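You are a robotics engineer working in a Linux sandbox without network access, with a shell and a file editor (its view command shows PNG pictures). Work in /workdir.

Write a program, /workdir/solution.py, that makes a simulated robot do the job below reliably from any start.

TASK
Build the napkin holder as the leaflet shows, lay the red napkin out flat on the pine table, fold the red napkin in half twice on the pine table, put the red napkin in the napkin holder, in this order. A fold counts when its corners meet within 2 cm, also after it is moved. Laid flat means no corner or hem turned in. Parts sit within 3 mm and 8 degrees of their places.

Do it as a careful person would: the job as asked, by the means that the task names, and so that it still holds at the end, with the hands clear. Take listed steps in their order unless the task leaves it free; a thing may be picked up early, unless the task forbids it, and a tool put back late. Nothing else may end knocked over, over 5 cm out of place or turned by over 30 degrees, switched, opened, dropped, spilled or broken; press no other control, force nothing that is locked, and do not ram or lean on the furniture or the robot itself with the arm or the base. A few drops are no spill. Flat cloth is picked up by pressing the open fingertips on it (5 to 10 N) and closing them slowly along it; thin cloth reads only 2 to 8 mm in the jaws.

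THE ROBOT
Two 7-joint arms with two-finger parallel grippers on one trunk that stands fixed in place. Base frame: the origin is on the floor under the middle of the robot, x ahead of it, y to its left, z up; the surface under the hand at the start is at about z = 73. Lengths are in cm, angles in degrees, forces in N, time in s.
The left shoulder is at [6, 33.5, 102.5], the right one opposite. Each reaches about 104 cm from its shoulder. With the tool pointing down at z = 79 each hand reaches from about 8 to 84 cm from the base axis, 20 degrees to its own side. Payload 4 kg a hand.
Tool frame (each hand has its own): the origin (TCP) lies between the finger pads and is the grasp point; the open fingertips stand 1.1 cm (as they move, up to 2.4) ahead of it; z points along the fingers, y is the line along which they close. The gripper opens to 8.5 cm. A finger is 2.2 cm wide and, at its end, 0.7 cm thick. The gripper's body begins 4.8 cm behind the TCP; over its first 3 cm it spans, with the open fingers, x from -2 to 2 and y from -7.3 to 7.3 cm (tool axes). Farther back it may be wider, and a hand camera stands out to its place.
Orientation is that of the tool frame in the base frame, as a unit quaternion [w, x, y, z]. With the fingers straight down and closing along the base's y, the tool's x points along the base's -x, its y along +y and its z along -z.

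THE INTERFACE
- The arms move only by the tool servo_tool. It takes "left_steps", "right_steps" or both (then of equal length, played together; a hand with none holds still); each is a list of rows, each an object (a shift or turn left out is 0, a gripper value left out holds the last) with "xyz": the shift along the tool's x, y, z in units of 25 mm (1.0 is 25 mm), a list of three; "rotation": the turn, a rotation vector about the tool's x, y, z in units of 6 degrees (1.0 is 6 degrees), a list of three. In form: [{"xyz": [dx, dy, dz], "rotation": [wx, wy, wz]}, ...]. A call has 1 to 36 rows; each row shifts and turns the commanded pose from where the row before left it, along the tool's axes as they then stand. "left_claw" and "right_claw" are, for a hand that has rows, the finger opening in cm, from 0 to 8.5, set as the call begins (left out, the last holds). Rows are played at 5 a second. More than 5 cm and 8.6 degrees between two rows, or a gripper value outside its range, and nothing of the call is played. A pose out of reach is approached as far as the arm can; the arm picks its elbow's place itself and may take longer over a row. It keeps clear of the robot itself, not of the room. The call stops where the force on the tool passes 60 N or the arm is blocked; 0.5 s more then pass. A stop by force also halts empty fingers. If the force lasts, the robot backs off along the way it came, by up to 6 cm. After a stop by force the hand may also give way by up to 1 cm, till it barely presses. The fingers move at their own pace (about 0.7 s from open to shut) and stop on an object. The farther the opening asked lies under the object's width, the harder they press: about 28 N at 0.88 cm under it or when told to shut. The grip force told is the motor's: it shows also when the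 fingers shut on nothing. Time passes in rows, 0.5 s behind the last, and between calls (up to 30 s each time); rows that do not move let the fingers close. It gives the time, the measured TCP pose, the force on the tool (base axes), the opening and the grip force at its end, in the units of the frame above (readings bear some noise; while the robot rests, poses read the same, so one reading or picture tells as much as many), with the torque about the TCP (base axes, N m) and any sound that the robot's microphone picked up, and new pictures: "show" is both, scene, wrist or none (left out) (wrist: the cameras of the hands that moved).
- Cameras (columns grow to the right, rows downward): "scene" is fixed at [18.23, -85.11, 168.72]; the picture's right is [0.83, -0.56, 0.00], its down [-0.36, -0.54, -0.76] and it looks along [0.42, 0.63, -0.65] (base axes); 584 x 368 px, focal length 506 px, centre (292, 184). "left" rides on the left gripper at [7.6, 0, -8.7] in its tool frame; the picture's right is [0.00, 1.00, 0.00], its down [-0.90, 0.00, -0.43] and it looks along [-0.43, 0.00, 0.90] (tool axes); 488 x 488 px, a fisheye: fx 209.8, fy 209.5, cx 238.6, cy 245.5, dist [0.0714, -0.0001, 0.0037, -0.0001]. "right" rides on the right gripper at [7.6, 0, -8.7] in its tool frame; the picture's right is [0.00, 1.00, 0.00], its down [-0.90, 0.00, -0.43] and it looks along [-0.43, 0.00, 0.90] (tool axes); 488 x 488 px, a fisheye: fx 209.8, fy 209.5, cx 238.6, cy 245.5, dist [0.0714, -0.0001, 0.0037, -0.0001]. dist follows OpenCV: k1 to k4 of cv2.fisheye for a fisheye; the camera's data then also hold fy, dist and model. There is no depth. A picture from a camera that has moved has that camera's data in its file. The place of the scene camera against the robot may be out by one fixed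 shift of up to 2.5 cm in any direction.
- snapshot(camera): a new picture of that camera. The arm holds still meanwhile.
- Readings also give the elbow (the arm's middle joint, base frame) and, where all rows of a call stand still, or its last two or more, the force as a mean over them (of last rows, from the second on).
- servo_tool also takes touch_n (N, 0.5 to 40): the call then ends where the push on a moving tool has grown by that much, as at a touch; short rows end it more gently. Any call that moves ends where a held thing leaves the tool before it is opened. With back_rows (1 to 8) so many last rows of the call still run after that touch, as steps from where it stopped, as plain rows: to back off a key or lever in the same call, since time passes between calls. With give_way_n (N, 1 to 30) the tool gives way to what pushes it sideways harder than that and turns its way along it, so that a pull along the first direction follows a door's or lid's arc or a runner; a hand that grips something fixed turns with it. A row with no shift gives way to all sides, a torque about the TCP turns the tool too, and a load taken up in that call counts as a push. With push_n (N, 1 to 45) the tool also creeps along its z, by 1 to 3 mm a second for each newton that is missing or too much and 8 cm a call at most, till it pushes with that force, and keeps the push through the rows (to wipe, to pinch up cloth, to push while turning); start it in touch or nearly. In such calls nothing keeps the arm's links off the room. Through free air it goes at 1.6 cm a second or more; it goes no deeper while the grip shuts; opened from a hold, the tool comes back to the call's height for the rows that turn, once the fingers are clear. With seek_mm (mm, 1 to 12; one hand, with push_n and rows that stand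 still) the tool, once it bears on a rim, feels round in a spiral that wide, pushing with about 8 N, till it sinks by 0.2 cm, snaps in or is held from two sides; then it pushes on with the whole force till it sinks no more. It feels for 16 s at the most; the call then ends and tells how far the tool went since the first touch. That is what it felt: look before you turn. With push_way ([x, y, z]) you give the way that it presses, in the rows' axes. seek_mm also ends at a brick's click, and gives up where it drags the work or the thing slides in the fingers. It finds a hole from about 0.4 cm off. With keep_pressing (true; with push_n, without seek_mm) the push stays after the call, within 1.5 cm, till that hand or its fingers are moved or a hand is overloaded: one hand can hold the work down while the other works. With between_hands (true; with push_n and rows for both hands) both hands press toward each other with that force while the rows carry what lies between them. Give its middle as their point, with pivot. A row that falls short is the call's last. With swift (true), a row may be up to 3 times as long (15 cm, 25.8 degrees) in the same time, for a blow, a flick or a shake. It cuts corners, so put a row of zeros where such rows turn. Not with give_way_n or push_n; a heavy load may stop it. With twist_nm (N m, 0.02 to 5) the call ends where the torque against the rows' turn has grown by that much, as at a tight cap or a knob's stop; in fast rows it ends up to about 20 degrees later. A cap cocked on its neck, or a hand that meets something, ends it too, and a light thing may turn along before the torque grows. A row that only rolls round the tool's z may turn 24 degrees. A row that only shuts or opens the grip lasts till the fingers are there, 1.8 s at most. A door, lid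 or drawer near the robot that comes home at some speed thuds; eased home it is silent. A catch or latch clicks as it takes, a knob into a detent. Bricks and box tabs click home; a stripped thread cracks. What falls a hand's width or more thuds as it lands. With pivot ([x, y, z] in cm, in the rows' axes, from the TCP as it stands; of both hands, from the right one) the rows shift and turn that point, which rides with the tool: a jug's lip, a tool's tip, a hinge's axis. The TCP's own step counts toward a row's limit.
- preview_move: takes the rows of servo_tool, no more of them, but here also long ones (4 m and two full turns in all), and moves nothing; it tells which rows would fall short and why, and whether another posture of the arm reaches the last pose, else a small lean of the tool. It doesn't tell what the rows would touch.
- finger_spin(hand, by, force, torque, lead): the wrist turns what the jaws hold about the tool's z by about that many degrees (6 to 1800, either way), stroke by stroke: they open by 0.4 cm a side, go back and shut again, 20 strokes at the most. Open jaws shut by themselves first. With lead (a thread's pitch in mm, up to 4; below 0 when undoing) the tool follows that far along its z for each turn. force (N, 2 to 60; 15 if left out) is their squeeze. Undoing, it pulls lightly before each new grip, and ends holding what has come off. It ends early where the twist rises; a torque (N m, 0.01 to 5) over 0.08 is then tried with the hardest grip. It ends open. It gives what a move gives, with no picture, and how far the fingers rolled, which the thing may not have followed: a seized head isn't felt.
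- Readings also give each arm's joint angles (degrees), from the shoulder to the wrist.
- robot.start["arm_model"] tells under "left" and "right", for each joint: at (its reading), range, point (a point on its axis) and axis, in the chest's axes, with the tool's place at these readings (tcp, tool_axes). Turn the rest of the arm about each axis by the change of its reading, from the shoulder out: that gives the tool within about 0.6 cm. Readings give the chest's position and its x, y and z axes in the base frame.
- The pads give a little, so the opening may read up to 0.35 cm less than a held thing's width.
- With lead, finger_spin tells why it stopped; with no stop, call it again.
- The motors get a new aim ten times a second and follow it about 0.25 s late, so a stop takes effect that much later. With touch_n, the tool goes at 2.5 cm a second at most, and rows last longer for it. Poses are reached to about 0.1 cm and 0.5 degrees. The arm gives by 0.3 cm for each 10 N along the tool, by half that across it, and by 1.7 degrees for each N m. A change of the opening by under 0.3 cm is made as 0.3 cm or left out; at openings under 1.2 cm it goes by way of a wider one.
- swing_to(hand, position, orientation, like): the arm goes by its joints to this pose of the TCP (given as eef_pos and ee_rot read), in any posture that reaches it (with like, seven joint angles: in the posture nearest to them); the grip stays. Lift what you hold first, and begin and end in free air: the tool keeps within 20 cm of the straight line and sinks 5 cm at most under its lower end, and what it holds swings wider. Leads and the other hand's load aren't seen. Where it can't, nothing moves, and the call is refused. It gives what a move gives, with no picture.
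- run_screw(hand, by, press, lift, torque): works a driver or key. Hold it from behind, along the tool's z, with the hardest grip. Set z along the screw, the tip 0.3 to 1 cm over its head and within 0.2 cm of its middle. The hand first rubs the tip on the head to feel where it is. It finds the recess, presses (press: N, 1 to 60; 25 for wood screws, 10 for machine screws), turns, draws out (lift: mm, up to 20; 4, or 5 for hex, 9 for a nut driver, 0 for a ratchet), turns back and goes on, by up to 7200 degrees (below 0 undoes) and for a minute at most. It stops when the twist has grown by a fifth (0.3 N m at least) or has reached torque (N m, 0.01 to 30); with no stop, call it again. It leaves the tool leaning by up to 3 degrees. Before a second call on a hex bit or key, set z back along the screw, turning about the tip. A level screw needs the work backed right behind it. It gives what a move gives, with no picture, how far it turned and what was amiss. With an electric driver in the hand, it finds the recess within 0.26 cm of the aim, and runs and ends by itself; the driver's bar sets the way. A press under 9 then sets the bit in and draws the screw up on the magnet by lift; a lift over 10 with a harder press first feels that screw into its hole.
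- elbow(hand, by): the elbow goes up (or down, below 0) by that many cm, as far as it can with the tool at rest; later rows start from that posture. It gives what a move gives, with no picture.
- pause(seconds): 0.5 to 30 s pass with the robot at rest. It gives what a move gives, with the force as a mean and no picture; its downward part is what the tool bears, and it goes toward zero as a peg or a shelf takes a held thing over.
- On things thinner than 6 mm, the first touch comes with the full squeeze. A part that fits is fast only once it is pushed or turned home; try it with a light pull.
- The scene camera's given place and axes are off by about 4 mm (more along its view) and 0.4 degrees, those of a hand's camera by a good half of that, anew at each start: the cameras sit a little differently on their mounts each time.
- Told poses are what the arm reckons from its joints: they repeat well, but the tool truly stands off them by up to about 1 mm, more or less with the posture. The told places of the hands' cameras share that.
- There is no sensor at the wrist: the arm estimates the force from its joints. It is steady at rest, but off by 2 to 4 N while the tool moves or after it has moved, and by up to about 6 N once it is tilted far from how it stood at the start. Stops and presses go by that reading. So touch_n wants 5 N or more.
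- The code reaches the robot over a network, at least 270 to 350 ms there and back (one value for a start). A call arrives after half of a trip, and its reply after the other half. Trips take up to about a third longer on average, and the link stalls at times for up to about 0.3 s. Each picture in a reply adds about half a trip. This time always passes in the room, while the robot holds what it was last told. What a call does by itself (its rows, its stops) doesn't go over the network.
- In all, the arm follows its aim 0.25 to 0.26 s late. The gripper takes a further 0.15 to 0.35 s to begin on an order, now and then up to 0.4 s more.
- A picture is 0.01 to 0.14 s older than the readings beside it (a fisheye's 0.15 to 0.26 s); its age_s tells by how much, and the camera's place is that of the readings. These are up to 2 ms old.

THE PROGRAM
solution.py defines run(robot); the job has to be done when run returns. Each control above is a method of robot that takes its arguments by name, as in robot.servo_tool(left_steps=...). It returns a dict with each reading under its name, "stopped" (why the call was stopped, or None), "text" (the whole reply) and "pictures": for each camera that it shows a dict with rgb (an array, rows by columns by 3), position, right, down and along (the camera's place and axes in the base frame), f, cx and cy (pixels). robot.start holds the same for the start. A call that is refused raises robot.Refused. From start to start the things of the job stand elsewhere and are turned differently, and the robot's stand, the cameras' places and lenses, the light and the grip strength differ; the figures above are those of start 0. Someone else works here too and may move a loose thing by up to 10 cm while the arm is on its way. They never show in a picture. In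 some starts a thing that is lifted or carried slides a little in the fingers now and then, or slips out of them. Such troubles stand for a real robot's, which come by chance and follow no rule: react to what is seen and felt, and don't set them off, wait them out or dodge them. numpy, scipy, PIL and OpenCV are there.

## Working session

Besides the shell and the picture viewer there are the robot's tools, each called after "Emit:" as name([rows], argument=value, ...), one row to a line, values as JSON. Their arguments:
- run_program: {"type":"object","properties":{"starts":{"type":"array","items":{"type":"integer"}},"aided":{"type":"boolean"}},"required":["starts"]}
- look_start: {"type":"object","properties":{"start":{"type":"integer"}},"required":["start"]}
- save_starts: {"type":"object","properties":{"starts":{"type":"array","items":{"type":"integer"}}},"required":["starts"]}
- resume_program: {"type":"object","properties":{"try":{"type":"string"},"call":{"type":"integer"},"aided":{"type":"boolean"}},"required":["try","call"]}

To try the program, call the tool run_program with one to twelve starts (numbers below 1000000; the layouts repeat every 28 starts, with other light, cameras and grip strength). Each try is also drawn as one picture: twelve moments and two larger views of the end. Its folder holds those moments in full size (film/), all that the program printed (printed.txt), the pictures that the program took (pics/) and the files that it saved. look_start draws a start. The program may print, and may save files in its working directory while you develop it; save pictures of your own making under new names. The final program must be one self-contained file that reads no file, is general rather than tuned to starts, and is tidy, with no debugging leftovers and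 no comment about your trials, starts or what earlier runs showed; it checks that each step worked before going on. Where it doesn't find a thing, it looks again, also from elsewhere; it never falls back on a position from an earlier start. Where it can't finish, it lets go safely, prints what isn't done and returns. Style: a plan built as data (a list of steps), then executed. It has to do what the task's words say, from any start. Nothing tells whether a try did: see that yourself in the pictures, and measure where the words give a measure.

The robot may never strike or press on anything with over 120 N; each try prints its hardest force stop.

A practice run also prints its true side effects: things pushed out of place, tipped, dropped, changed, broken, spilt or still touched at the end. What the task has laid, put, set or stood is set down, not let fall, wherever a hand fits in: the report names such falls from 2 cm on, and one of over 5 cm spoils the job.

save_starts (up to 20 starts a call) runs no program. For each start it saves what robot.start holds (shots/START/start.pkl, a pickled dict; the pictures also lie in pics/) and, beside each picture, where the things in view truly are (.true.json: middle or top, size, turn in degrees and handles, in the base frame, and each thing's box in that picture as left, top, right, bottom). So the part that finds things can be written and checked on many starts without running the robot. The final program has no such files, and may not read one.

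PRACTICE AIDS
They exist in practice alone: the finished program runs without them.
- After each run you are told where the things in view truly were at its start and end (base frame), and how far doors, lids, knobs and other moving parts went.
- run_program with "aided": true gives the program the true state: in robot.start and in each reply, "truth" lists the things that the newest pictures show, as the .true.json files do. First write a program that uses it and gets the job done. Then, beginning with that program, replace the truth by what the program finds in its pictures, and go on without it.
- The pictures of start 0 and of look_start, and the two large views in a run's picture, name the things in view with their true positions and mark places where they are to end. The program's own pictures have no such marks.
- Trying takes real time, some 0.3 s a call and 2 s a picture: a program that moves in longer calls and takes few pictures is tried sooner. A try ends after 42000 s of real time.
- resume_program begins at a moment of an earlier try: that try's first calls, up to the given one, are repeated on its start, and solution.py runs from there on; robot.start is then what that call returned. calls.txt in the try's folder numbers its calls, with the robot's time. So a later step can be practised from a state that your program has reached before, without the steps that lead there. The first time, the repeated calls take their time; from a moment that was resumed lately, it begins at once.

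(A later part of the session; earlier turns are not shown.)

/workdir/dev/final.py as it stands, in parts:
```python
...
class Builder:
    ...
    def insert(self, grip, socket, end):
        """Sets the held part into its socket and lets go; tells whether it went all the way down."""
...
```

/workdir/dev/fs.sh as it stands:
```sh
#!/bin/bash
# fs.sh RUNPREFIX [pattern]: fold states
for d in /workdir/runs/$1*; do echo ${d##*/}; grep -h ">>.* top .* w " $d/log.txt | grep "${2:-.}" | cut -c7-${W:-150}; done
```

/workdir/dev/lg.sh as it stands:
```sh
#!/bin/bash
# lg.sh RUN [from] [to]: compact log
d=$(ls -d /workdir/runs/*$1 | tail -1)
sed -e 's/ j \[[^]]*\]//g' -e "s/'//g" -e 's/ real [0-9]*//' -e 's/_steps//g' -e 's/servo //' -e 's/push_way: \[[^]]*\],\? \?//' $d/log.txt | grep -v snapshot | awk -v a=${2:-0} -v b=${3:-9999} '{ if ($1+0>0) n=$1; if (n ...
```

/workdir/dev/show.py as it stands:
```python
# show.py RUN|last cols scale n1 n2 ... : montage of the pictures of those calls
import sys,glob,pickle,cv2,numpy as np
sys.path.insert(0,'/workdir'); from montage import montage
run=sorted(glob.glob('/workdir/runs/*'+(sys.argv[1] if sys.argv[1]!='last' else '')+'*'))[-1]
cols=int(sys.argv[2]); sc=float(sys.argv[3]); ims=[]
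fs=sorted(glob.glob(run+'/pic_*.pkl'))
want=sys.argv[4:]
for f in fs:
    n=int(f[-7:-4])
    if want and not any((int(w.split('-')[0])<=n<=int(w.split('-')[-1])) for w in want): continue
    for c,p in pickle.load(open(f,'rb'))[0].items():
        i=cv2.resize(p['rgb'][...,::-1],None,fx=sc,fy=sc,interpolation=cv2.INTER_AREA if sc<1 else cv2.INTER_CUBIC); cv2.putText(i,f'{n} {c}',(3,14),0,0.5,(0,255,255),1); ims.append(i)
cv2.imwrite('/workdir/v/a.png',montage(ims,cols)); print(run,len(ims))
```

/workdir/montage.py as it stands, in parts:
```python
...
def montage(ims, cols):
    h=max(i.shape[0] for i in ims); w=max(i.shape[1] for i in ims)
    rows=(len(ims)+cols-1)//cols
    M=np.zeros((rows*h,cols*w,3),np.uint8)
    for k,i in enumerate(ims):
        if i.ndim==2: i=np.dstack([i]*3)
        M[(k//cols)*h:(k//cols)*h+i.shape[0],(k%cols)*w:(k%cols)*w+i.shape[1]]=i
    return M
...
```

```bash
cd /workdir && bash dev/fs.sh 046 'F1\|held\|F2\|END'
```

```text
046_start1
F1 275 0-3 -0.2 -0.4 1.4 | 1-2 0.3 0.2 0.0 top 74.5 w [8.51, 3.49]
held 298 max 2.1 at -18.0 30.2 : -0.4 0.0 0.8 | 0.5 -0.3 0.2 | 0.2 -0.4 0.1 | -0.3 0.6 1.9 top 75.6 w [0.19, 3.49]
F2 304 max 1.0 at -17.7 29.1 : -0.2 0.1 0.2 | 0.3 -0.2 0.1 | 0.1 -0.4 0.1 | -0.2 0.5 0.6 top 74.3 w [8.51, 3.49]
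END 347 max 1.6 at -8.4 8.3 : 0.2 -0.1 3.2 | -0.1 0.4 3.0 | -0.3 0.5 2.9 | 0.2 -0.8 3.7 top 77.2 w [8.51, 3.49]
046_start11
F1 324 0-3 -0.1 0.1 1.1 | 1-2 0.4 0.3 0.2 top 74.2 w [8.53, 3.52]
held 347 max 2.8 at -18.1 30.3 : -0.5 0.0 1.4 | 0.7 -0.3 0.3 | 0.3 -0.6 0.1 | -0.5 0.9 2.3 top 75.8 w [0.2, 3.52]
F2 353 max 1.4 at -17.8 29.3 : -0.2 0.0 0.2 | 0.6 -0.1 0.1 | 0.1 -0.4 0.1 | -0.4 0.5 0.8 top 74.3 w [8.48, 3.52]
END 396 max 1.9 at -9.3 8.0 : 0.5 -0.2 3.1 | -0.5 0.3 3.1 | -0.4 0.7 2.9 | 0.5 -0.7 3.9 top 77.4 w [8.53, 3.52]
046_start13
F1 302 0-3 0.1 0.2 0.1 | 1-2 0.3 0.2 0.1 top 74.2 w [8.53, 3.54]
held 325 max 1.9 at -18.3 29.8 : -0.0 0.3 1.4 | 0.3 -0.4 0.2 | 0.0 -0.6 0.1 | -0.3 0.6 1.5 top 75.5 w [0.2, 3.54]
F2 331 max 1.1 at -18.3 28.5 : -0.1 0.2 0.3 | 0.3 -0.3 0.1 | -0.0 -0.4 0.1 | -0.2 0.6 0.4 top 74.3 w [8.53, 3.54]
END 374 max 1.7 at -10.3 8.2 : 0.2 -0.3 3.2 | -0.3 0.5 3.0 | -0.2 0.7 2.9 | 0.3 -0.9 3.4 top 77.5 w [8.53, 3.54]
046_start19
F1 264 0-1 0.3 -0.6 0.4 | 3-2 0.7 -0.6 0.1 top 74.7 w [8.53, 3.52]
held 287 max 2.1 at -18.2 30.1 : 0.1 -1.0 0.5 | -0.0 -0.3 0.1 | -0.5 0.7 1.7 | 0.4 0.6 0.9 top 75.4 w [0.2, 3.52]
F2 293 max 1.6 at -18.2 29.6 : 0.1 -0.8 0.6 | -0.1 -0.3 0.1 | -0.4 0.4 0.4 | 0.4 0.7 0.2 top 75.1 w [8.53, 3.52]
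END 336 max 1.8 at -9.6 8.3 : -0.1 0.9 3.8 | 0.4 0.6 3.1 | 0.1 -0.7 3.5 | -0.3 -0.8 3.1 top 77.3 w [8.53, 3.52]
046_start2
F1 345 0-3 0.2 -1.0 0.6 | 1-2 -2.9 -0.9 0.0 top 75.5 w [8.48, 3.48]
F1 647 0-3 2.9 -0.2 0.2 | 1-2 -0.3 -0.8 -0.1 top 74.3 w [8.53, 3.51]
F1 780 0-3 -0.0 2.3 -0.7 | 1-2 0.8 2.9 0.4 top 74.6 w [8.53, 3.48]
F1 1233 0-1 1.5 -1.7 0.1 | 3-2 0.6 -0.6 0.0 top 74.9 w [8.53, 3.48]
held 1256 max 2.9 at -18.5 30.4 : 0.6 -0.7 0.3 | -0.8 1.0 0.0 | -0.6 0.1 2.8 | 0.8 -0.4 1.3 top 75.8 w [0.27, 3.48]
F2 1262 max 2.6 at -18.3 28.7 : 0.6 -0.5 0.1 | -1.0 1.2 0.0 | -0.3 -0.3 1.9 | 0.8 -0.4 1.0 top 74.9 w [8.53, 3.48]
END 1305 max 2.5 at -7.3 7.6 : -0.7 0.7 3.2 | 0.9 -1.1 2.8 | 0.2 0.2 4.4 | -0.4 0.2 4.2 top 77.6 w [8.53, 3.48]
046_start20
F1 354 0-3 0.2 0.3 0.8 | 1-2 0.6 0.7 0.0 top 74.4 w [8.48, 3.52]
held 377 max 2.7 at -18.2 29.6 : 0.1 0.6 0.8 | 0.4 -0.6 0.1 | -0.1 -1.2 0.1 | -0.4 1.2 1.4 top 75.4 w [0.2, 3.52]
F2 383 max 2.1 at -18.2 28.1 : 0.2 0.7 0.2 | 0.2 -0.6 0.2 | -0.2 -1.1 0.1 | -0.2 1.0 0.4 top 74.7 w [8.53, 3.52]
F1 490 0-3 0.7 0.1 -0.2 | 1-2 -0.3 0.2 0.0 top 75.1 w [8.53, 3.48]
F1 670 0-3 -0.0 -0.4 0.0 | 1-2 0.3 -1.0 -0.3 top 74.3 w [8.53, 3.52]
held 691 max 2.8 at -18.5 29.9 : 0.2 -1.0 0.1 | -0.3 1.4 1.6 | -0.5 0.3 1.5 | 0.5 -0.6 0.1 top 75.4 w [0.2, 3.52]
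F2 697 max 2.5 at -18.3 28.9 : 0.1 -1.0 0.1 | -0.3 1.3 1.1 | -0.3 0.2 0.8 | 0.4 -0.5 0.1 top 75.0 w [8.53, 3.52]
END 740 max 2.4 at -11.0 7.6 : -0.1 1.3 3.4 | 0.1 -0.8 4.5 | 0.2 -0.5 4.6 | -0.2 0.0 2.9 top 77.8 w [8.53, 3.52]
046_start22
F1 283 0-3 -0.3 0.4 0.4 | 1-2 0.7 0.6 0.1 top 74.3 w [8.51, 3.46]
held 306 max 1.4 at -17.7 30.4 : -0.1 -0.2 1.3 | 0.3 0.1 0.2 | -0.3 -0.5 0.1 | 0.1 0.6 1.0 top 75.4 w [0.2, 3.46]
F2 312 max 1.1 at -17.9 29.0 : -0.2 -0.2 0.1 | 0.3 0.1 0.1 | -0.3 -0.4 0.1 | 0.2 0.5 0.4 top 74.3 w [8.51, 3.46]
END 355 max 1.2 at -9.0 8.0 : 0.3 0.2 3.0 | -0.1 -0.2 2.9 | 0.0 0.6 2.9 | -0.2 -0.6 3.4 top 77.2 w [8.51, 3.46]
046_start27
046_start3
F1 881 0-3 0.2 0.0 0.1 | 1-2 0.5 0.2 0.1 top 74.2 w [8.52, 3.48]
held 904 max 1.6 at -17.9 30.0 : 0.3 0.3 1.2 | 0.1 -0.4 0.2 | -0.4 -0.5 0.1 | 0.1 0.5 1.3 top 75.5 w [0.2, 3.48]
F2 910 max 1.2 at -17.8 30.0 : 0.3 0.3 0.3 | -0.0 -0.4 0.2 | -0.5 -0.4 0.1 | 0.2 0.5 0.4 top 74.3 w [8.52, 3.48]
F1 1009 0-3 3.4 1.4 -0.2 | 1-2 -0.4 0.6 0.3 top 75.0 w [8.52, 3.52]
046_start4
F1 257 0-3 0.2 -0.3 1.2 | 1-2 0.6 0.3 0.1 top 74.3 w [8.51, 3.5]
held 280 max 1.9 at -18.3 29.6 : 0.1 0.1 0.8 | 0.3 -0.2 0.2 | -0.2 -0.5 0.1 | -0.2 0.6 1.6 top 75.7 w [0.19, 3.5]
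F2 286 max 1.2 at -18.2 29.3 : 0.3 0.1 0.1 | 0.1 -0.2 0.1 | -0.4 -0.4 0.1 | -0.1 0.6 0.6 top 74.3 w [8.51, 3.5]
046_start7
F1 325 0-1 0.3 -0.5 0.0 | 3-2 0.7 -0.7 0.2 top 75.1 w [8.51, 3.52]
held 348 max 2.0 at -18.2 31.4 : 0.1 -0.6 0.1 | -0.1 -0.2 0.1 | -0.3 0.4 1.8 | 0.4 0.4 0.6 top 75.5 w [0.2, 3.52]
F2 354 max 1.2 at -18.1 31.2 : -0.0 -0.6 0.1 | -0.3 -0.1 0.1 | -0.2 0.2 0.4 | 0.5 0.5 0.3 top 74.8 w [8.51, 3.52]
END 397 max 1.3 at -8.8 8.0 : 0.0 0.7 2.9 | -0.2 0.3 2.9 | 0.4 -0.4 3.2 | -0.1 -0.6 3.0 top 77.6 w [8.51, 3.52]
046_start9
F1 334 0-3 0.2 0.1 0.0 | 1-2 0.7 -0.0 0.4 top 74.7 w [8.48, 3.46]
held 357 max 1.7 at -15.4 30.9 : 0.2 0.2 1.1 | 0.1 -0.5 0.4 | -0.3 -0.3 0.1 | -0.0 0.5 1.6 top 75.4 w [0.2, 3.46]
F2 363 max 1.0 at -15.5 29.9 : 0.2 0.2 0.3 | 0.0 -0.4 0.2 | -0.4 -0.3 0.1 | 0.2 0.5 0.5 top 74.3 w [8.51, 3.46]
END 406 max 1.6 at -9.0 8.9 : 0.0 -0.4 3.3 | -0.1 0.5 3.3 | -0.1 0.7 3.0 | 0.2 -0.8 3.5 top 78.0 w [8.48, 3.46]
```

```bash
cd /workdir && W=170 bash dev/lg.sh 046_start27 20 84
```

```text
20 {right: 6, right_claw: 8.5} t 50.6  | r [45.75, -26.24, 91.59] w 8.53 g 0.0 F [0.9, 1.5, 0.3]
   >> survey [-0.1, 0.1, 0.0] y0 t0/0 m0.87 [-0.1, 0.0, 0.0] y0 t0/0 m0.86 [-0.0, 0.1, 0.0] y0 t0/0 m0.84 [-0.2, -0.0, 0.0] y0 t0/0 m0.50 [-0.3, 0.0, 0.5] y-1 t11/13 m0.8
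   >> back lean 30 3.1 180 0 0 0
22 {right: 9, right_claw: 8.5} t 61.1  | r [65.45, -47.8, 85.48] w 8.53 g 0.1 F [2.0, 1.8, 0.0]
24 {right: 3, right_claw: 8.5} t 63.9  | r [71.23, -41.43, 85.57] w 8.53 g 0.0 F [-0.2, 0.7, -0.9]
   >> close [-0.3, -0.0, 0.4] y-0 t13/13 m0.89
26 {right: 5, right_claw: 3.1} t 67.2  | r [75.72, -43.8, 81.71] w 3.13 g 0.0 F [-0.3, 1.6, -0.8]
27 {right: 7, touch_n: 8} t 69.5  | r [75.79, -43.84, 78.07] w 3.13 g 0.0 F [0.1, 2.1, 1.4]
28 {right: 5, right_claw: 0.0} t 72.7  | r [75.81, -43.85, 78.1] w 0.61 g 28.0 F [-0.2, 1.8, 2.4]
29 {right: 5} t 74.6  | r [75.8, -43.82, 84.04] w 0.61 g 28.6 F [1.8, 1.5, -1.1]
30 {right: 24} t 76.4 stopped in row 5 (right hand): the held thing left the tool; the commanded pose is now the | r [75.31, -38.75, 87.0] w 0.0 g 23.7 F [-0.4, 1.0, 0.9]
31 {right: 4, right_claw: 1.81} t 78.6  | r [75.31, -38.74, 87.01] w 1.81 g 0.1 F [-0.3, 1.0, 0.8]
32 {right: 5} t 80.6  | r [74.47, -38.65, 94.37] w 1.81 g 0.2 F [1.0, 1.4, -1.0]
33 {right: 3, right_claw: 8.5} t 82.5  | r [72.18, -45.86, 91.51] w 8.53 g 0.0 F [-0.7, 0.1, -0.8]
35 {right: 4, right_claw: 8.5} t 84.9  | r [58.2, -41.46, 91.55] w 8.53 g 0.0 F [1.6, 1.1, 1.4]
37 {right: 4, right_claw: 8.5} t 87.8  | r [67.62, -31.0, 91.5] w 8.53 g 0.1 F [0.2, 1.1, -0.8]
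   >> survey [-0.1, 0.1, -0.0] y0 t0/0 m0.88 [-0.1, 0.2, 0.0] y0 t0/0 m0.85 [-0.0, 0.2, 0.0] y0 t0/0 m0.51 [-0.1, -0.0, 0.3] y0 t3/0 m0.87 [-0.1, 0.1, 0.0] y1 t0/0 m0.79 
   >> back lean 30 3.1 180 0 0 0
39 {right: 4, right_claw: 8.5} t 97.3  | r [68.02, -34.85, 85.47] w 8.53 g 0.2 F [0.8, 1.0, 1.9]
41 {right: 3, right_claw: 8.5} t 99.4  | r [69.9, -26.21, 85.48] w 8.53 g 0.1 F [0.4, 0.7, 1.2]
   >> close [-0.2, -0.0, 0.0] y0 t0/0 m0.86
43 {right: 5, right_claw: 3.1} t 102.5  | r [75.28, -27.72, 81.87] w 3.13 g 0.1 F [2.2, 1.1, -0.9]
44 {right: 7, touch_n: 8} t 104.8  | r [75.35, -27.86, 78.26] w 3.13 g 0.0 F [0.7, 1.9, 0.2]
45 {right: 5, right_claw: 0.0} t 107.3  | r [75.36, -27.85, 78.29] w 0.61 g 28.5 F [0.8, 1.9, 0.3]
46 {right: 5} t 109.1  | r [75.36, -27.79, 84.28] w 0.61 g 28.3 F [0.7, 0.4, -2.1]
47 {right: 21} t 114.3  | r [72.15, -10.21, 84.38] w 0.61 g 28.7 F [0.1, 1.3, -0.4]
48 {right: 8, touch_n: 8} t 117.0  | r [72.1, -10.26, 79.92] w 0.61 g 29.1 F [0.5, 0.3, 1.6]
49 {push_n: 12, right: 4} t 118.6  | r [72.19, -10.25, 79.89] w 0.61 g 28.7 F [-1.5, -1.2, 11.0]
   >> level rise 0.0
50 {right: 2} t 119.8  | r [72.07, -10.2, 80.3] w 0.61 g 28.6 F [0.7, 0.2, -0.1]
   >> holder [-0.01 -0.13 -0.07] 0.94
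52 {right: 5} t 122.3  | r [77.33, -10.77, 80.95] w 0.61 g 28.6 F [1.3, 0.9, 1.1]
53 {right: 12, touch_n: 15} t 126.3  | r [77.91, -10.55, 79.06] w 0.61 g 28.5 F [0.0, 1.3, 0.6]
54 {push_n: 8, right: 3} t 127.7  | r [78.0, -10.56, 79.04] w 0.61 g 27.9 F [-1.9, 0.3, 6.5]
   >> inserted drawn 0.0 [ 0.01  0.   -0.05] None
55 {right: 4, right_claw: 1.81} t 130.9  | r [77.92, -10.5, 78.92] w 1.81 g 0.1 F [1.7, 1.1, 0.9]
56 {right: 5} t 132.7  | r [77.9, -11.8, 85.59] w 1.81 g 0.1 F [-0.8, 0.6, 0.5]
57 {right: 3, right_claw: 8.5} t 134.7  | r [68.84, -15.92, 85.56] w 8.53 g 0.1 F [2.0, -0.1, 0.4]
59 {right: 3, right_claw: 8.5} t 137.2  | r [77.92, -16.31, 85.45] w 8.53 g 0.1 F [1.1, 1.8, 0.6]
   >> inspect 0.91
   >> stands back [ 0.08 -0.02  0.  ] 0.85 2 0.89
   >> STEP set a fence in the left slot
   >> left lean 0 3.1 0 0 0 0
61 {right: 15, right_claw: 8.5} t 142.1  | r [63.8, -24.91, 86.13] w 8.53 g 0.0 F [1.3, 1.2, -0.8]
63 {right: 3, right_claw: 8.5} t 144.1  | r [64.23, -33.85, 85.94] w 8.53 g 0.0 F [1.7, 1.6, 1.2]
   >> close [-0.1, -0.0, 0.0] y0 t0/0 m0.85
65 {right: 4, right_claw: 3.1} t 146.6  | r [66.14, -33.96, 81.64] w 3.09 g 0.3 F [1.3, 0.4, 1.4]
66 {right: 7, touch_n: 8} t 148.9  | r [66.18, -33.86, 78.0] w 3.09 g 0.0 F [0.9, 0.0, 0.3]
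67 {right: 5, right_claw: 0.0} t 151.2  | r [66.18, -33.86, 78.04] w 0.61 g 28.5 F [0.8, 0.0, 0.3]
68 {right: 5} t 153.0  | r [66.12, -33.91, 84.04] w 0.61 g 28.5 F [0.9, 0.3, -1.0]
69 {right: 10} t 156.6  | r [67.48, -4.86, 84.06] w 0.61 g 28.9 F [1.5, 0.5, 0.2]
70 {right: 8, touch_n: 8} t 159.3  | r [67.59, -4.83, 80.12] w 0.61 g 28.6 F [1.5, -0.3, 4.3]
71 {push_n: 12, right: 4} t 160.9  | r [67.58, -4.83, 80.09] w 0.61 g 28.3 F [-0.4, -1.7, 11.3]
   >> level rise 0.45
72 {right: 2} t 162.1  | r [67.46, -4.82, 80.4] w 0.61 g 28.5 F [0.9, 0.6, -1.8]
   >> holder [-0.07  0.03 -0.08] 0.96
74 {right: 5} t 165.3  | r [67.42, 0.48, 81.12] w 0.61 g 28.8 F [0.9, 0.6, 0.2]
75 {right: 12, touch_n: 15} t 168.6  | r [67.66, 1.12, 79.29] w 0.61 g 28.0 F [1.0, -0.6, 3.6]
76 {push_n: 8, right: 3} t 170.0  | r [67.67, 1.17, 79.29] w 0.61 g 28.2 F [-0.8, -1.0, 7.9]
   >> inserted drawn 0.0 [0.02 0.03 0.  ] None
77 {right: 4, right_claw: 1.81} t 172.5  | r [67.67, 1.17, 79.28] w 1.81 g 0.1 F [1.1, -0.1, 2.9]
78 {right: 5} t 174.3  | r [67.65, 1.1, 86.4] w 1.81 g 0.1 F [-0.1, 0.7, 0.7]
79 {right: 3, right_claw: 8.5} t 176.2  | r [65.25, -7.62, 86.87] w 8.53 g 0.0 F [1.4, 2.6, 0.0]
81 {right: 3, right_claw: 8.5} t 178.4  | r [65.64, 1.39, 86.85] w 8.53 g 0.0 F [1.1, 0.5, 1.0]
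   >> inspect 0.94
   >> stands left [-0.04  0.06  0.  ] 0.83 3 0.86
   >> STEP set a fence in the right slot
83 {right: 14} t 183.8  | r [48.0, -34.94, 100.1] w 8.53 g 0.1 F [1.9, -0.2, -1.5]
   >> STEP set a fence in the right slot
```

```bash
cd /workdir && python dev/show.py 046_start27 3 1 34 38 40 && W=200 bash dev/lg.sh 046_start3 0 830 | grep '>>' | cut -c1-170 | head -150
```

```text
/workdir/runs/046_start27 3
   >> STEP find the holders base
   >> find holder 0.98 [ 0.12  0.1  -0.01 -0.08 -0.06 -0.18] [69.4  -4.72]
   >> find holder 0.97 [ 0.1   0.11  0.31 -0.14  0.02 -0.02] [69.5  -4.65]
   >> STEP set a fence in the back slot
   >> survey [0.2, 0.1, 0.0] y0 t0/0 m0.80 [0.2, -0.1, 0.0] y0 t0/0 m0.78 [0.3, 0.2, 0.0] y0 t0/0 m0.51 [0.1, 0.2, 0.3] y1 t4/0 m0.84 [0.1, 0.1, 0.0] y1 t0/0 m0.82 [0.2, 
   >> back lean 40 3.1 0 0 0 -1
   >> close [0.2, 0.1, 0.0] y0 t0/0 m0.80
   >> level rise -0.03
   >> holder [ 0.12 -0.04  0.  ] 0.97
   >> inserted drawn 0.0 [-0.03  0.06  0.23] None
   >> inspect 0.85
   >> stands back [0.06 0.01 0.  ] 0.78 2 0.81
   >> STEP set a fence in the left slot
   >> left lean 20 3.1 0 0 0 0
   >> close [0.2, 0.0, 0.0] y0 t0/0 m0.82
   >> level rise -0.01
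   >> holder [-0.05  0.02  0.15] 0.98
   >> inserted drawn 0.0 [ 0.06 -0.01 -0.01] None
   >> inspect 0.96
   >> stands left [0.01 0.09 0.  ] 0.85 3 0.87
   >> STEP set a fence in the right slot
   >> right lean 20 3.1 0 -4 0 0
   >> close [0.1, 0.1, 0.0] y1 t0/0 m0.83
   >> level rise -0.06
   >> holder [-0.07 -0.04  0.03] 0.97
   >> inserted drawn 0.0 [-0.01 -0.02 -0.01] None
   >> inspect 0.95
   >> stands right [-0.08  0.06  0.  ] 0.79 7 0.81
   >> STEP set a tree in the back left hole
   >> back left lean 30 5.6 0 0 30 0
   >> close [0.1, -0.0, 0.0] y0 t0/0 m0.82
   >> level rise 0.01
   >> holder [ 0.04 -0.01  0.05] 1.0
   >> inserted drawn 0.0 [ 0.05 -0.05 -0.01] None
   >> inspect 1.0
   >> stands back left [-0.05  0.    0.  ] 0.8 1 0.83
   >> STEP set a tree in the back right hole
   >> back right lean 10 5.6 285 0 15 0
   >> close [0.0, 0.1, 0.0] y0 t0/0 m0.84
   >> level rise 0.0
   >> holder [-0.06 -0.04 -0.  ] 1.0
   >> inserted drawn 0.0 [-0.   -0.08 -0.03] None
   >> inspect 0.91
   >> stands back right [-0.03  0.02  0.  ] 0.81 1 0.83
   >> STEP set a tree in the front left hole
   >> front left lean 0 5.6 105 0 45 0
   >> close [0.2, 0.0, 0.0] y0 t0/0 m0.84
   >> level rise -0.0
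   >> holder [ 0.02  0.16 -0.22] 0.67
   >> inserted drawn 0.0 [ 0.11 -0.03 -0.05] None
   >> inspect 0.95
   >> stands front left [0.05 0.03 0.  ] 0.81 2 0.83
   >> STEP set a tree in the front right hole
   >> survey [0.1, -0.0, -0.0] y0 t104/104 m0.65
   >> stand tree True -0.5728398913364243
   >> close [0.0, -0.1, -0.0] y0 t104/104 m0.84
   >> front right lean 0 5.6 270 0 30 0
   >> close [0.0, -0.2, -0.8] y0 t0/0 m0.79
   >> level rise -0.82
   >> holder [0.08 0.09 0.03] 0.77
   >> inserted drawn 0.0 [0.   0.08 0.39] None
   >> level rise -0.3
   >> holder [ 0.   -0.    0.01] 0.77
   >> inserted drawn 0.0 [ 0.08 -0.08  0.67] None
   >> level rise 0.0
   >> holder [ 0.    0.01 -0.03] 0.8
   >> inserted drawn 0.0 [0.1  0.08 0.76] None
   >> level rise 0.01
   >> holder [0.06 0.04 0.07] 0.8
   >> inserted drawn 0.0 [0.04 0.08 0.61] None
   >> front right lean 0 5.6 0 0 30 0
   >> close [0.0, -0.1, -0.8] y0 t0/0 m0.81
   >> survey [0.0, 0.1, 0.0] y0 t0/0 m0.77
   >> front right lean 0 5.6 45 0 30 0
   >> close [-0.1, 0.2, -0.8] y0 t0/0 m0.78
   >> level rise -0.8
   >> holder [ 0.02 -0.03  0.05] 0.73
   >> inserted drawn 0.0 [-0.03 -0.02  0.45] None
   >> level rise -0.24
   >> holder [ 0.    0.04 -0.06] 0.77
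   >> inserted drawn 0.0 [-0.08 -0.06  0.39] None
   >> level rise -0.01
   >> holder [0.04 0.05 0.02] 0.77
   >> inserted drawn 0.0 [ 0.   -0.15  0.82] stopped in row 11 (right hand): the force on the tool changed by as much as was asked; the commanded pose now lies on the row
   >> level rise 0.01
   >> holder [ 0.02 -0.   -0.14] 0.77
   >> inserted drawn 0.0 [0.14 0.05 0.39] None
   >> front right lean 0 5.6 0 0 30 0
   >> close [0.1, -0.1, -0.8] y0 t0/0 m0.80
   >> level rise -0.8
   >> holder [-0.09 -0.   -0.16] 0.73
   >> inserted drawn 0.0 [ 0.02 -0.04  0.52] None
   >> level rise -0.2
   >> holder [-0.02  0.03 -0.01] 0.73
   >> inserted drawn 0.0 [ 0.06 -0.02  0.68] None
   >> level rise -0.06
   >> holder [ 0.02  0.04 -0.03] 0.8
   >> inserted drawn 0.0 [ 0.01 -0.1   0.83] stopped in row 11 (right hand): the force on the tool changed by as much as was asked; the commanded pose now lies on the row
   >> level rise 0.04
   >> holder [ 0.05  0.01 -0.04] 0.77
   >> inserted drawn 0.0 [0.12 0.04 0.42] None
   >> front right lean 0 5.6 0 0 30 0
   >> close [0.1, -0.1, -0.8] y0 t0/0 m0.80
   >> level rise -0.79
   >> holder [-0.11 -0.04 -0.12] 0.77
   >> inserted drawn 0.0 [0.05 0.05 0.46] None
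   >> level rise -0.25
   >> holder [ 0.01  0.02 -0.02] 0.77
   >> inserted drawn 0.0 [0.05 0.06 0.72] None
   >> level rise 0.0
   >> holder [ 0.02 -0.01  0.  ] 0.8
   >> inserted drawn 0.0 [0.11 0.02 0.8 ] None
   >> level rise -0.02
   >> holder [ 0.02  0.03 -0.02] 0.77
   >> inserted drawn 0.0 [ 0.26 -0.03  0.56] None
   >> front right lean 0 5.6 0 0 30 0
   >> close [0.0, -0.1, -0.8] y0 t0/0 m0.80
   >> level rise -0.82
   >> holder [-0.06 -0.03 -0.12] 0.83
   >> inserted drawn 0.0 [ 0.01 -0.    0.48] None
   >> level rise -0.23
   >> holder [-0.02  0.02 -0.  ] 0.8
   >> inserted drawn 0.0 [-0.04 -0.07  0.63] None
   >> level rise -0.01
   >> holder [ 0.03  0.03 -0.03] 0.77
   >> inserted drawn 0.0 [ 0.05 -0.06  0.8 ] stopped in row 11 (right hand): the force on the tool changed by as much as was asked; the commanded pose now lies on the row
   >> level rise -0.01
   >> holder [ 0.02  0.04 -0.07] 0.77
   >> inserted drawn 0.0 [ 0.15 -0.    0.51] None
   >> front right lean 0 5.6 0 0 30 0
   >> close [0.1, -0.1, -0.8] y0 t0/0 m0.79
   >> level rise -0.77
   >> holder [-0.08 -0.03 -0.14] 0.8
   >> inserted drawn 0.0 [-0.02 -0.01  0.51] None
   >> level rise -0.21
   >> holder [ 0.01  0.02 -0.01] 0.73
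   >> inserted drawn 0.0 [-0.02 -0.03  0.67] None
   >> level rise -0.02
   >> holder [ 0.01  0.01 -0.03] 0.8
   >> inserted drawn 0.0 [ 0.11 -0.15  0.79] None
   >> level rise -0.02
   >> holder [ 0.04  0.05 -0.07] 0.8
   >> inserted drawn 0.0 [ 0.16 -0.    0.48] None
   >> front right lean 0 5.6 0 0 30 0
   >> close [0.0, -0.1, -0.8] y0 t0/0 m0.79
   >> level rise -0.82
   >> holder [-0.16 -0.   -0.27] 0.73
   >> inserted drawn 0.0 [-0.05  0.06  0.43] None
   >> level rise -0.27
   >> holder [ 0.01 -0.04 -0.  ] 0.8
```

View /workdir/v/a.png

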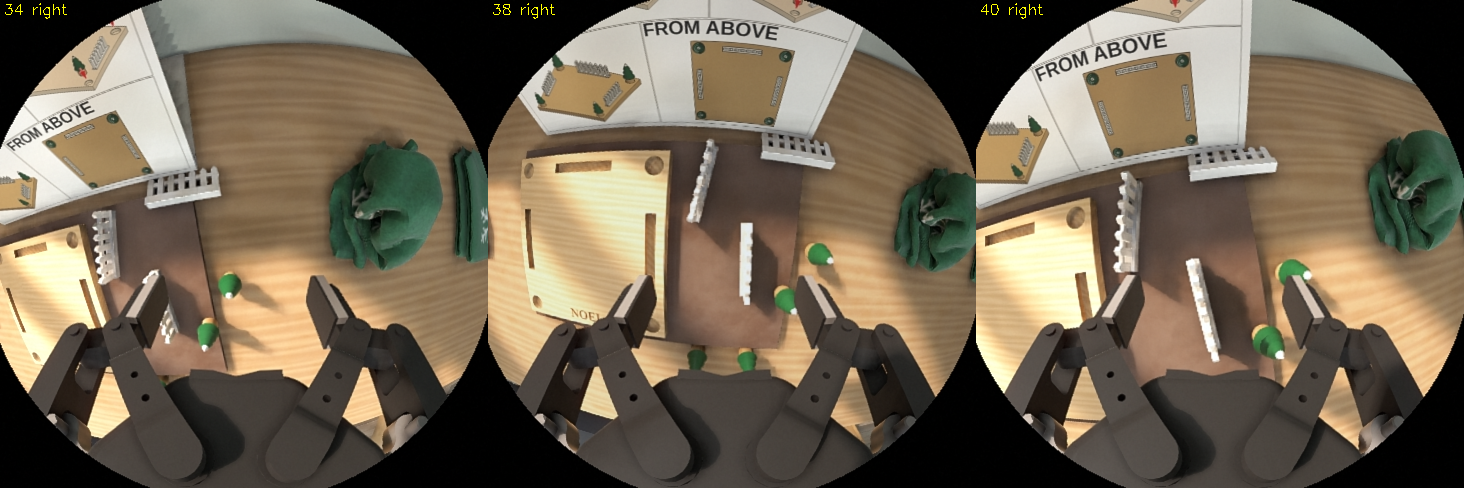

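```bash
cd /workdir && W=210 bash dev/lg.sh 046_start4 286 350; cat dev/rows.sh rows.sh 2>/dev/null; cat dev/show.py
```

```text
287 {left: 5} t 584.6  | l [45.13, 44.89, 101.88] w 8.51 g 0.0 F [1.7, 0.6, -1.0]
288 swing {hand: left, position: [45.0, 45.0, 102.0], orientation: [-0.01, 0.99, 0.09, 0.09], like: [0.0, 15.0, 0.0, 95.0, 0.0, 60.0, 7.41]} t 588.5  | l [45.01, 45.01, 102.0] w 8.51 g 0.1 F [1.8, 0.1, -1.6]
289 {left: 4, left_claw: 8.5} t 590.2  | l [36.2, 35.96, 101.29] w 8.51 g 0.0 F [0.8, 1.0, -2.1]
   >> look 290 0.26 top 74.3 err [34.3, 34.4, 15.1, 15.1] box [15.7 15.9 15.5 15.2] [0.6 0.7 0.2 0.4] short 11.9
291 {left: 8, left_claw: 3.0} t 593.4  | l [45.63, 30.34, 79.4] w 2.96 g 0.1 F [1.9, 2.7, -1.2]
   >> lies 444 0.98
293 {left: 3} t 595.6  | l [45.61, 30.16, 76.12] w 2.96 g 0.1 F [-0.3, -0.2, -0.9]
294 {push_n: 6.0, left: 5} t 597.4  | l [45.67, 30.21, 75.57] w 3.0 g 0.7 F [-1.3, -0.3, 7.0]
295 {push_n: 6.0, left: 4, left_claw: 0.0} t 600.6  | l [45.82, 30.15, 75.68] w 0.19 g 42.8 F [0.9, -1.5, 6.2]
296 {left: 2} t 601.8  | l [45.56, 30.27, 76.31] w 0.19 g 42.3 F [2.4, -0.7, -2.6]
   >> pinched [0.19]
297 {left: 36} t 609.8  | l [48.04, 35.23, 97.51] w 0.19 g 42.7 F [3.1, 0.3, -0.2]
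298 {left: 12} t 613.1  | l [30.22, 35.8, 76.55] w 0.19 g 43.0 F [1.2, 0.3, -0.5]
299 {left: 4, left_claw: 4.0} t 615.3  | l [30.28, 35.76, 76.54] w 3.99 g 0.0 F [1.1, 0.3, -0.1]
300 {left: 4} t 617.0  | l [30.31, 35.84, 84.54] w 3.99 g 0.1 F [2.0, -0.3, -1.4]
301 {left: 9, left_claw: 8.5} t 619.6  | l [38.22, 35.57, 100.42] w 8.51 g 0.1 F [1.6, -1.7, -2.9]
   >> look 302 0.33 top 78.4 err [36.4, 26.4, 4.1, 4.4] box [20.6 24.8  9.6 40.6] [9.  2.  1.  2.7] short 13.9
303 {left: 7, left_claw: 4.0} t 622.8  | l [31.13, 33.99, 79.34] w 3.99 g 0.0 F [2.7, 1.5, -1.3]
304 {right: 17, right_claw: 4.0} t 627.7  | r [58.53, 31.2, 79.63] w 3.95 g 0.1 F [-0.2, -1.1, 0.4]
   >> lies 384 0.93
306 {left: 3} t 629.7  | l [30.97, 34.05, 76.09] w 3.99 g 0.1 F [1.0, 1.6, -1.7]
307 {push_n: 7.0, left: 5} t 631.5  | l [31.03, 33.99, 75.49] w 3.99 g 1.1 F [1.3, 1.8, 6.8]
308 {right: 3} t 632.9  | r [58.34, 31.45, 76.27] w 3.99 g 0.1 F [-1.0, -0.2, 1.7]
309 {push_n: 7.0, right: 5} t 634.8  | r [58.38, 31.47, 75.57] w 3.99 g 0.8 F [-0.5, -1.4, 6.0]
310 {push_n: 7.0, left: 4, left_claw: 0.0, right: 4, right_claw: 0.0} t 638.5  | l [31.07, 33.97, 75.7] w 0.15 g 42.6 F [1.8, 1.5, 6.3] | r [58.39, 31.61, 75.69] w 0.19 g 43.0 F [-1.4, -2.1, 7.1]
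311 {left: 2, right: 2} t 639.8  | l [31.0, 34.02, 76.38] w 0.15 g 43.0 F [2.2, 0.9, -0.3] | r [58.35, 31.42, 76.04] w 0.19 g 42.7 F [0.0, -0.8, 0.9]
   >> pinched [0.15, 0.19]
312 {left: 36, right: 36} t 647.8  | l [50.0, 48.78, 108.35] w 0.15 g 42.3 F [0.7, 0.6, -1.4] | r [47.71, 21.31, 107.98] w 0.19 g 42.3 F [-1.5, -0.4, 0.7]
313 {left: 3, right: 3, touch_n: 5} t 649.2  | l [49.96, 49.39, 108.4] w 0.15 g 42.3 F [1.2, -0.1, -1.0] | r [47.79, 21.02, 108.06] w 0.19 g 43.0 F [-0.5, 0.3, 0.2]
314 {left: 26, right: 26} t 655.4  | l [43.9, 49.55, 88.51] w 0.15 g 42.9 F [2.6, 0.2, -1.3] | r [41.91, 21.22, 88.11] w 0.19 g 42.4 F [-0.3, 1.6, 1.0]
   >> band 0.18 1.0 29.0
317 {left: 8, right: 8} t 659.0  | l [34.17, 49.85, 76.29] w 0.15 g 43.4 F [0.8, -0.4, -0.1] | r [32.66, 21.52, 76.33] w 0.19 g 42.6 F [-0.2, 1.1, 0.5]
318 {left: 4, left_claw: 4.0, right: 4, right_claw: 4.0} t 661.2  | l [34.26, 49.81, 76.34] w 4.03 g 0.1 F [0.4, 0.4, -0.4] | r [32.65, 21.5, 76.34] w 3.99 g 0.1 F [-1.0, 0.8, 0.5]
319 {left: 4, right: 4} t 662.8  | l [34.27, 49.83, 84.3] w 4.03 g 0.1 F [1.8, 1.6, -1.7] | r [32.66, 21.61, 84.42] w 3.99 g 0.1 F [-1.4, 0.3, 0.1]
320 {right: 14} t 666.4  | r [42.69, -21.55, 98.18] w 3.99 g 0.1 F [-0.9, 1.2, -0.6]
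321 {left: 16, left_claw: 8.5} t 670.4  | l [38.2, 35.63, 100.44] w 8.51 g 0.1 F [1.3, -0.2, -2.0]
   >> look 322 0.57 top 75.4 err [34.1, 11.1, 2.0, 2.9] box [57.3 36.5 34.7  6.9] [12.2 10.9  0.9  5.7] short 11.1
323 {left: 10, left_claw: 4.0} t 674.1  | l [52.06, 35.91, 79.16] w 4.03 g 0.0 F [0.3, -2.8, -0.8]
324 {right: 14, right_claw: 4.0} t 678.5  | r [35.58, 19.55, 79.27] w 3.99 g 0.1 F [0.4, 0.8, 0.3]
   >> lies 450 0.82
326 {left: 3} t 680.5  | l [52.14, 35.79, 75.93] w 4.03 g 0.0 F [2.2, 1.3, -1.0]
327 {push_n: 7.0, left: 5} t 682.2  | l [52.19, 35.79, 75.35] w 4.07 g 1.2 F [-0.6, 1.0, 8.5]
328 {right: 3} t 683.6  | r [35.67, 19.63, 75.95] w 3.99 g 0.1 F [-0.2, -0.3, 2.3]
329 {push_n: 7.0, right: 5} t 685.4  | r [35.73, 19.76, 75.4] w 3.99 g 0.5 F [-0.2, -1.1, 3.9]
330 {push_n: 7.0, left: 4, left_claw: 0.0, right: 4, right_claw: 0.0} t 691.9  | l [52.29, 35.8, 75.53] w 0.87 g 41.1 F [0.5, 3.1, 7.7] | r [35.74, 19.88, 75.55] w 0.15 g 8.1 F [-0.6, -0.4, 7.8]
331 {left: 2, right: 2} t 693.1  | l [52.09, 35.8, 76.1] w 0.87 g 41.1 F [1.5, 2.8, -1.5] | r [35.69, 19.64, 76.01] w 0.11 g 8.0 F [0.5, -0.4, -0.5]
   >> pinched [0.87, 0.11]
332 {left: 24, right: 24} t 698.8 stopped in row 24 (right hand): the held thing left the tool; the commanded pose is now th | l [50.17, 46.76, 108.5] w 0.87 g 41.4 F [2.1, -0.6, -2.9] | r [48.26, 23.4, 108.14]
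   >> STOP [-16.  37.  33.   0.] stopped in row 24 (right hand): the held thing left the tool; the comm
333 {left: 11, right: 11, touch_n: 5} t 701.8  | l [49.92, 49.77, 108.45] w 0.87 g 41.0 F [1.6, -0.2, -1.9] | r [48.36, 20.61, 108.33] w 0.0 g 0.0 F [-1.3, -0.2, 0.9]
334 {left: 26, right: 26} t 707.9  | l [43.93, 49.88, 88.4] w 0.87 g 41.4 F [1.4, -1.1, -2.2] | r [43.17, 21.05, 88.44] w 0.0 g 0.0 F [1.0, 0.5, 0.4]
   >> band 0.28 1.0 29.0
337 {left: 8, right: 8} t 711.7  | l [33.97, 50.19, 76.5] w 0.87 g 41.4 F [1.7, -0.2, -1.1] | r [33.12, 21.2, 76.5] w 0.0 g 0.1 F [1.1, 0.5, 0.4]
338 {left: 4, left_claw: 4.0, right: 4, right_claw: 4.0} t 713.9  | l [34.0, 50.19, 76.52] w 3.99 g 0.0 F [1.5, -0.2, -1.1] | r [33.13, 21.22, 76.53] w 3.99 g 0.0 F [1.0, 0.3, 0.5]
339 {left: 4, right: 4} t 715.5  | l [33.96, 50.18, 84.49] w 3.99 g 0.0 F [2.1, -0.9, -1.2] | r [33.11, 21.2, 84.46] w 3.99 g 0.1 F [-0.3, 0.3, -0.1]
340 {right: 17} t 719.7  | r [42.65, -21.48, 98.13] w 3.99 g 0.3 F [-0.4, 0.6, 1.0]
341 {left: 13, left_claw: 8.5} t 723.1  | l [38.21, 35.69, 100.42] w 8.51 g 0.0 F [0.8, 0.6, -2.1]
   >> look 342 0.32 top 76.3 err [24.9, 1.9, 1.9, 36.5] box [41.  22.6 19.7 23. ] [10.3  3.1  3.8  3.3] short 15.9
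343 {left: 4, left_claw: 8.5} t 725.4  | l [43.17, 48.41, 100.44] w 8.47 g 0.1 F [1.7, -0.3, -0.9]
   >> look 344 0.32 top 76.3 err [24.9, 1.9, 1.9, 36.5] box [39.7 23.2 18.4 23. ] [9.  2.4 4.7 3.3] short 17.5
345 {left: 12, left_claw: 4.0} t 729.4  | l [57.41, 55.55, 79.33] w 4.03 g 0.0 F [2.6, 0.1, 0.9]
346 {right: 19, right_claw: 4.0} t 734.1  | r [57.35, 39.59, 79.55] w 3.99 g 0.1 F [0.1, -1.3, 0.9]
   >> lies 176 0.97
348 {left: 3} t 736.0  | l [57.46, 55.48, 75.94] w 4.03 g 0.1 F [1.3, -1.6, 0.6]
349 {push_n: 7.0, left: 5} t 737.9  | l [57.52, 55.48, 75.45] w 4.07 g 0.7 F [0.8, -1.8, 7.2]
350 {right: 3} t 739.3  | r [57.4, 39.56, 76.02] w 3.99 g 0.1 F [0.7, -1.7, 1.5]
#!/bin/bash
# rows.sh RUNPREFIX [scale] [max cols] [skip]: one row of top pictures a start
rm -f /workdir/v/a.png; python - "$@" <<'P'
import sys,glob,cv2,numpy as np
sys.path.insert(0,'/workdir'); from montage import montage
pre=sys.argv[1] if sys.argv[1]!='last' else sorted(glob.glob('/workdir/runs/*'))[-1].split('/')[-1][:3]
sc=float(sys.argv[2]) if len(sys.argv)>2 else 1; mx=int(sys.argv[3]) if len(sys.argv)>3 else 8; skip=int(sys.argv[4]) if len(sys.argv)>4 else 0
rows=[]
for run in sorted(glob.glob(f'/workdir/runs/{pre}*')):
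    fs=sorted(glob.glob(run+'/top_*.png')); fs=fs[skip:skip+mx] if skip>=0 else fs[-mx:]
    r=[cv2.resize(cv2.imread(f),None,fx=sc,fy=sc,interpolation=cv2.INTER_AREA) for f in fs]
    if r: cv2.putText(r[0],run.split('start')[-1],(4,r[0].shape[0]-6),0,0.6,(0,255,255),2); rows.append(r)
n=max(map(len,rows)); cv2.imwrite('/workdir/v/a.png',montage([im for r in rows for im in r+[np.zeros_like(r[0])]*(n-len(r))],n)); print(pre)
P
# show.py RUN|last cols scale n1 n2 ... : montage of the pictures of those calls
import sys,glob,pickle,cv2,numpy as np
sys.path.insert(0,'/workdir'); from montage import montage
run=sorted(glob.glob('/workdir/runs/*'+(sys.argv[1] if sys.argv[1]!='last' else '')+'*'))[-1]
cols=int(sys.argv[2]); sc=float(sys.argv[3]); ims=[]
fs=sorted(glob.glob(run+'/pic_*.pkl'))
want=sys.argv[4:]
for f in fs:
    n=int(f[-7:-4])
    if want and not any((int(w.split('-')[0])<=n<=int(w.split('-')[-1])) for w in want): continue
    for c,p in pickle.load(open(f,'rb'))[0].items():
        i=cv2.resize(p['rgb'][...,::-1],None,fx=sc,fy=sc,interpolation=cv2.INTER_AREA if sc<1 else cv2.INTER_CUBIC); cv2.putText(i,f'{n} {c}',(3,14),0,0.5,(0,255,255),1); ims.append(i)
cv2.imwrite('/workdir/v/a.png',montage(ims,cols)); print(run,len(ims))
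```

```bash
cd /workdir && cat > dev/tops.py <<'E'
# tops.py RUN from [cols scale]
import sys,glob,cv2
sys.path.insert(0,'/workdir'); from montage import montage
fs=sorted(glob.glob(f'/workdir/runs/{sys.argv[1]}/top_*.png'),key=lambda f:int(f.split('top_')[1][:-4]))
a,b=(sys.argv[2].split('-')+['99999'])[:2]
fs=[f for f in fs if int(a)<=int(f.split('top_')[1][:-4])<=int(b)]
cols=int(sys.argv[3]) if len(sys.argv)>3 else 7; sc=float(sys.argv[4]) if len(sys.argv)>4 else 0.7
cv2.imwrite('/workdir/v/a.png',montage([cv2.resize(cv2.imread(f),None,fx=sc,fy=sc,interpolation=cv2.INTER_AREA) for f in fs],cols)); print(len(fs))
E
python dev/tops.py 046_start4 286
```

```text
13
```

View /workdir/v/a.png

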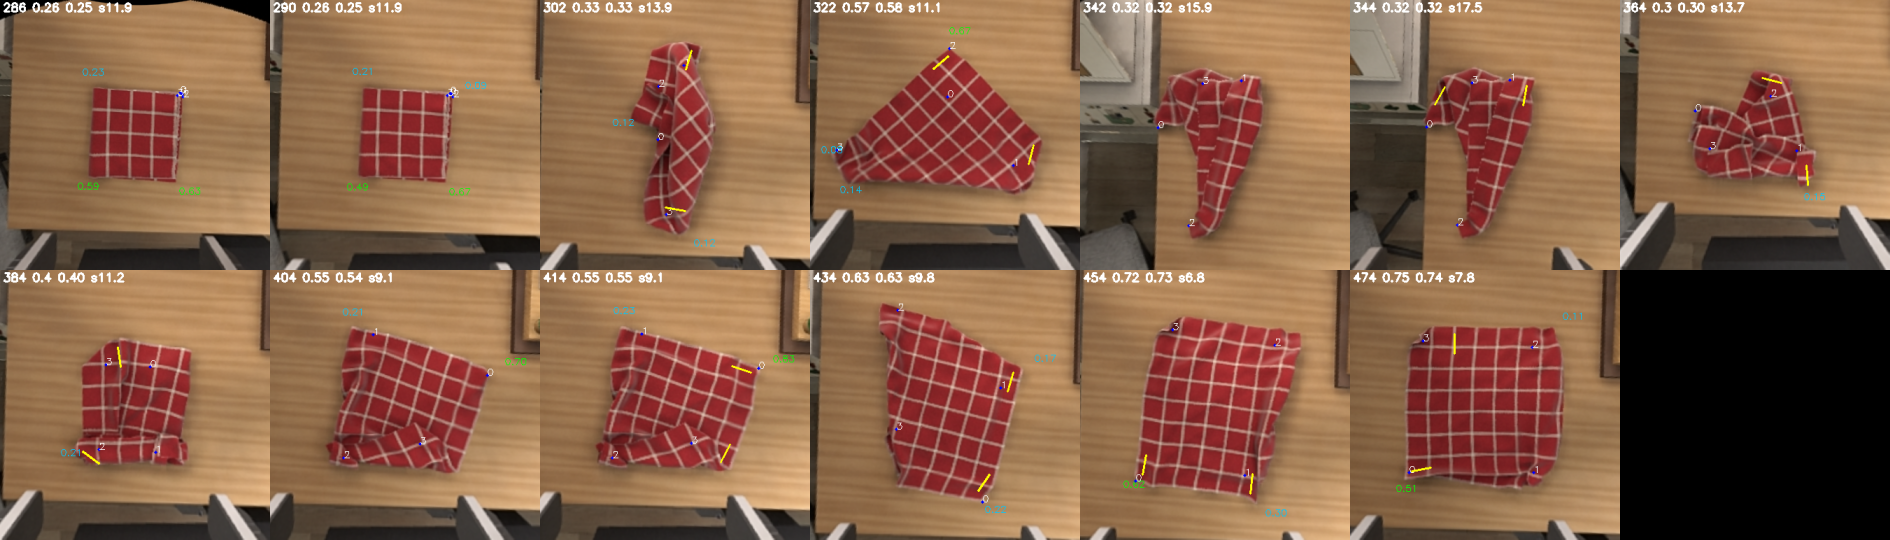

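```bash
cd /workdir && W=230 bash dev/lg.sh 046_start4 475 500; python dev/show.py 046_start4 4 0.8 485-496
```

```text
475 {left: 7, left_claw: 4.0} t 1072.8  | l [34.22, 44.49, 79.32] w 3.99 g 0.1 F [3.4, 0.2, -0.7]
476 {right: 19, right_claw: 4.0} t 1077.5  | r [56.84, 37.55, 79.26] w 3.99 g 0.1 F [0.1, -0.1, -0.1]
   >> lies 452 0.9
478 {left: 3} t 1079.5  | l [34.32, 44.36, 75.99] w 3.99 g 0.0 F [0.5, -0.6, 0.1]
479 {push_n: 7.0, left: 5} t 1081.3  | l [34.33, 44.37, 75.39] w 4.03 g 0.8 F [0.2, -0.8, 7.4]
480 {right: 3} t 1082.9  | r [56.79, 37.62, 76.14] w 3.99 g 0.0 F [-0.2, -1.1, -0.8]
481 {push_n: 7.0, right: 5} t 1084.7  | r [56.85, 37.67, 75.42] w 3.99 g 1.5 F [-0.9, -1.1, 7.2]
482 {push_n: 7.0, left: 4, left_claw: 0.0, right: 4, right_claw: 0.0} t 1091.1  | l [34.4, 44.28, 75.63] w 0.23 g 8.1 F [3.0, -1.4, 8.0] | r [56.81, 38.0, 75.54] w 0.27 g 6.0 F [-1.3, -2.0, 8.2]
483 {left: 2, right: 2} t 1092.8  | l [34.39, 44.36, 76.32] w 0.19 g 6.5 F [2.7, 0.3, 0.3] | r [56.76, 37.77, 75.64] w 0.15 g 43.1 F [0.1, 0.3, 1.0]
   >> pinched [0.19, 0.15]
484 {left: 34, right: 34} t 1100.5  | l [50.01, 46.75, 108.43] w 0.19 g 7.0 F [-1.4, -0.5, 0.2] | r [47.47, 23.69, 107.84] w 0.15 g 42.8 F [-0.3, 0.3, 1.1]
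485 {left: 11, right: 11, touch_n: 5} t 1102.4 stopped in row 5 (right hand): the force on the tool changed by as much as was asked; the  | l [50.02, 47.26, 108.38] w 0.19 g 6.6 F [-0.6, -2.1, 0.5] | r [47.36, 23.08, 107.85] w 0.1
   >> STOP [-16.  37.  33.   0.] stopped in row 5 (right hand): the force on the tool changed by as muc
486 {left: 27, right: 27} t 1108.6  | l [43.86, 47.15, 88.53] w 0.19 g 7.0 F [0.7, -0.5, 0.2] | r [42.07, 23.47, 88.01] w 0.15 g 42.4 F [-0.4, 0.7, 1.6]
   >> band 0.86 1.0 23.0
489 {left: 13, right: 13} t 1113.3  | l [22.89, 47.68, 77.45] w 0.19 g 6.8 F [3.6, -1.4, 0.6] | r [21.64, 24.17, 77.59] w 0.15 g 42.6 F [1.0, 1.6, -0.2]
490 {left: 4, left_claw: 4.0, right: 4, right_claw: 4.0} t 1115.5  | l [22.91, 47.68, 77.46] w 3.99 g 0.0 F [3.7, -0.7, 0.6] | r [21.64, 24.17, 77.59] w 4.03 g 0.0 F [1.0, 0.7, -0.2]
491 {left: 4, right: 4} t 1117.3  | l [22.88, 47.58, 85.44] w 3.99 g 0.0 F [3.1, -0.1, -0.3] | r [21.57, 24.24, 85.62] w 4.03 g 0.0 F [1.0, -0.4, -0.4]
492 {right: 15} t 1121.2  | r [42.48, -21.7, 98.08] w 4.03 g 0.0 F [0.3, 1.4, 0.2]
493 {left: 12, left_claw: 8.5} t 1124.5  | l [35.55, 35.44, 102.07] w 8.51 g 0.0 F [2.4, 1.0, -2.4]
495 {left: 8, left_claw: 8.5} t 1127.5  | l [66.04, 31.75, 100.37] w 8.51 g 0.1 F [0.7, 1.3, -1.1]
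497 {left: 8, left_claw: 8.5} t 1130.5  | l [38.08, 35.78, 100.22] w 8.51 g 0.1 F [0.7, -0.8, -1.8]
499 {left: 9, left_claw: 8.5} t 1134.5  | l [42.41, 2.85, 100.38] w 8.51 g 0.0 F [3.0, 0.7, -1.2]
/workdir/runs/046_start4 4
```

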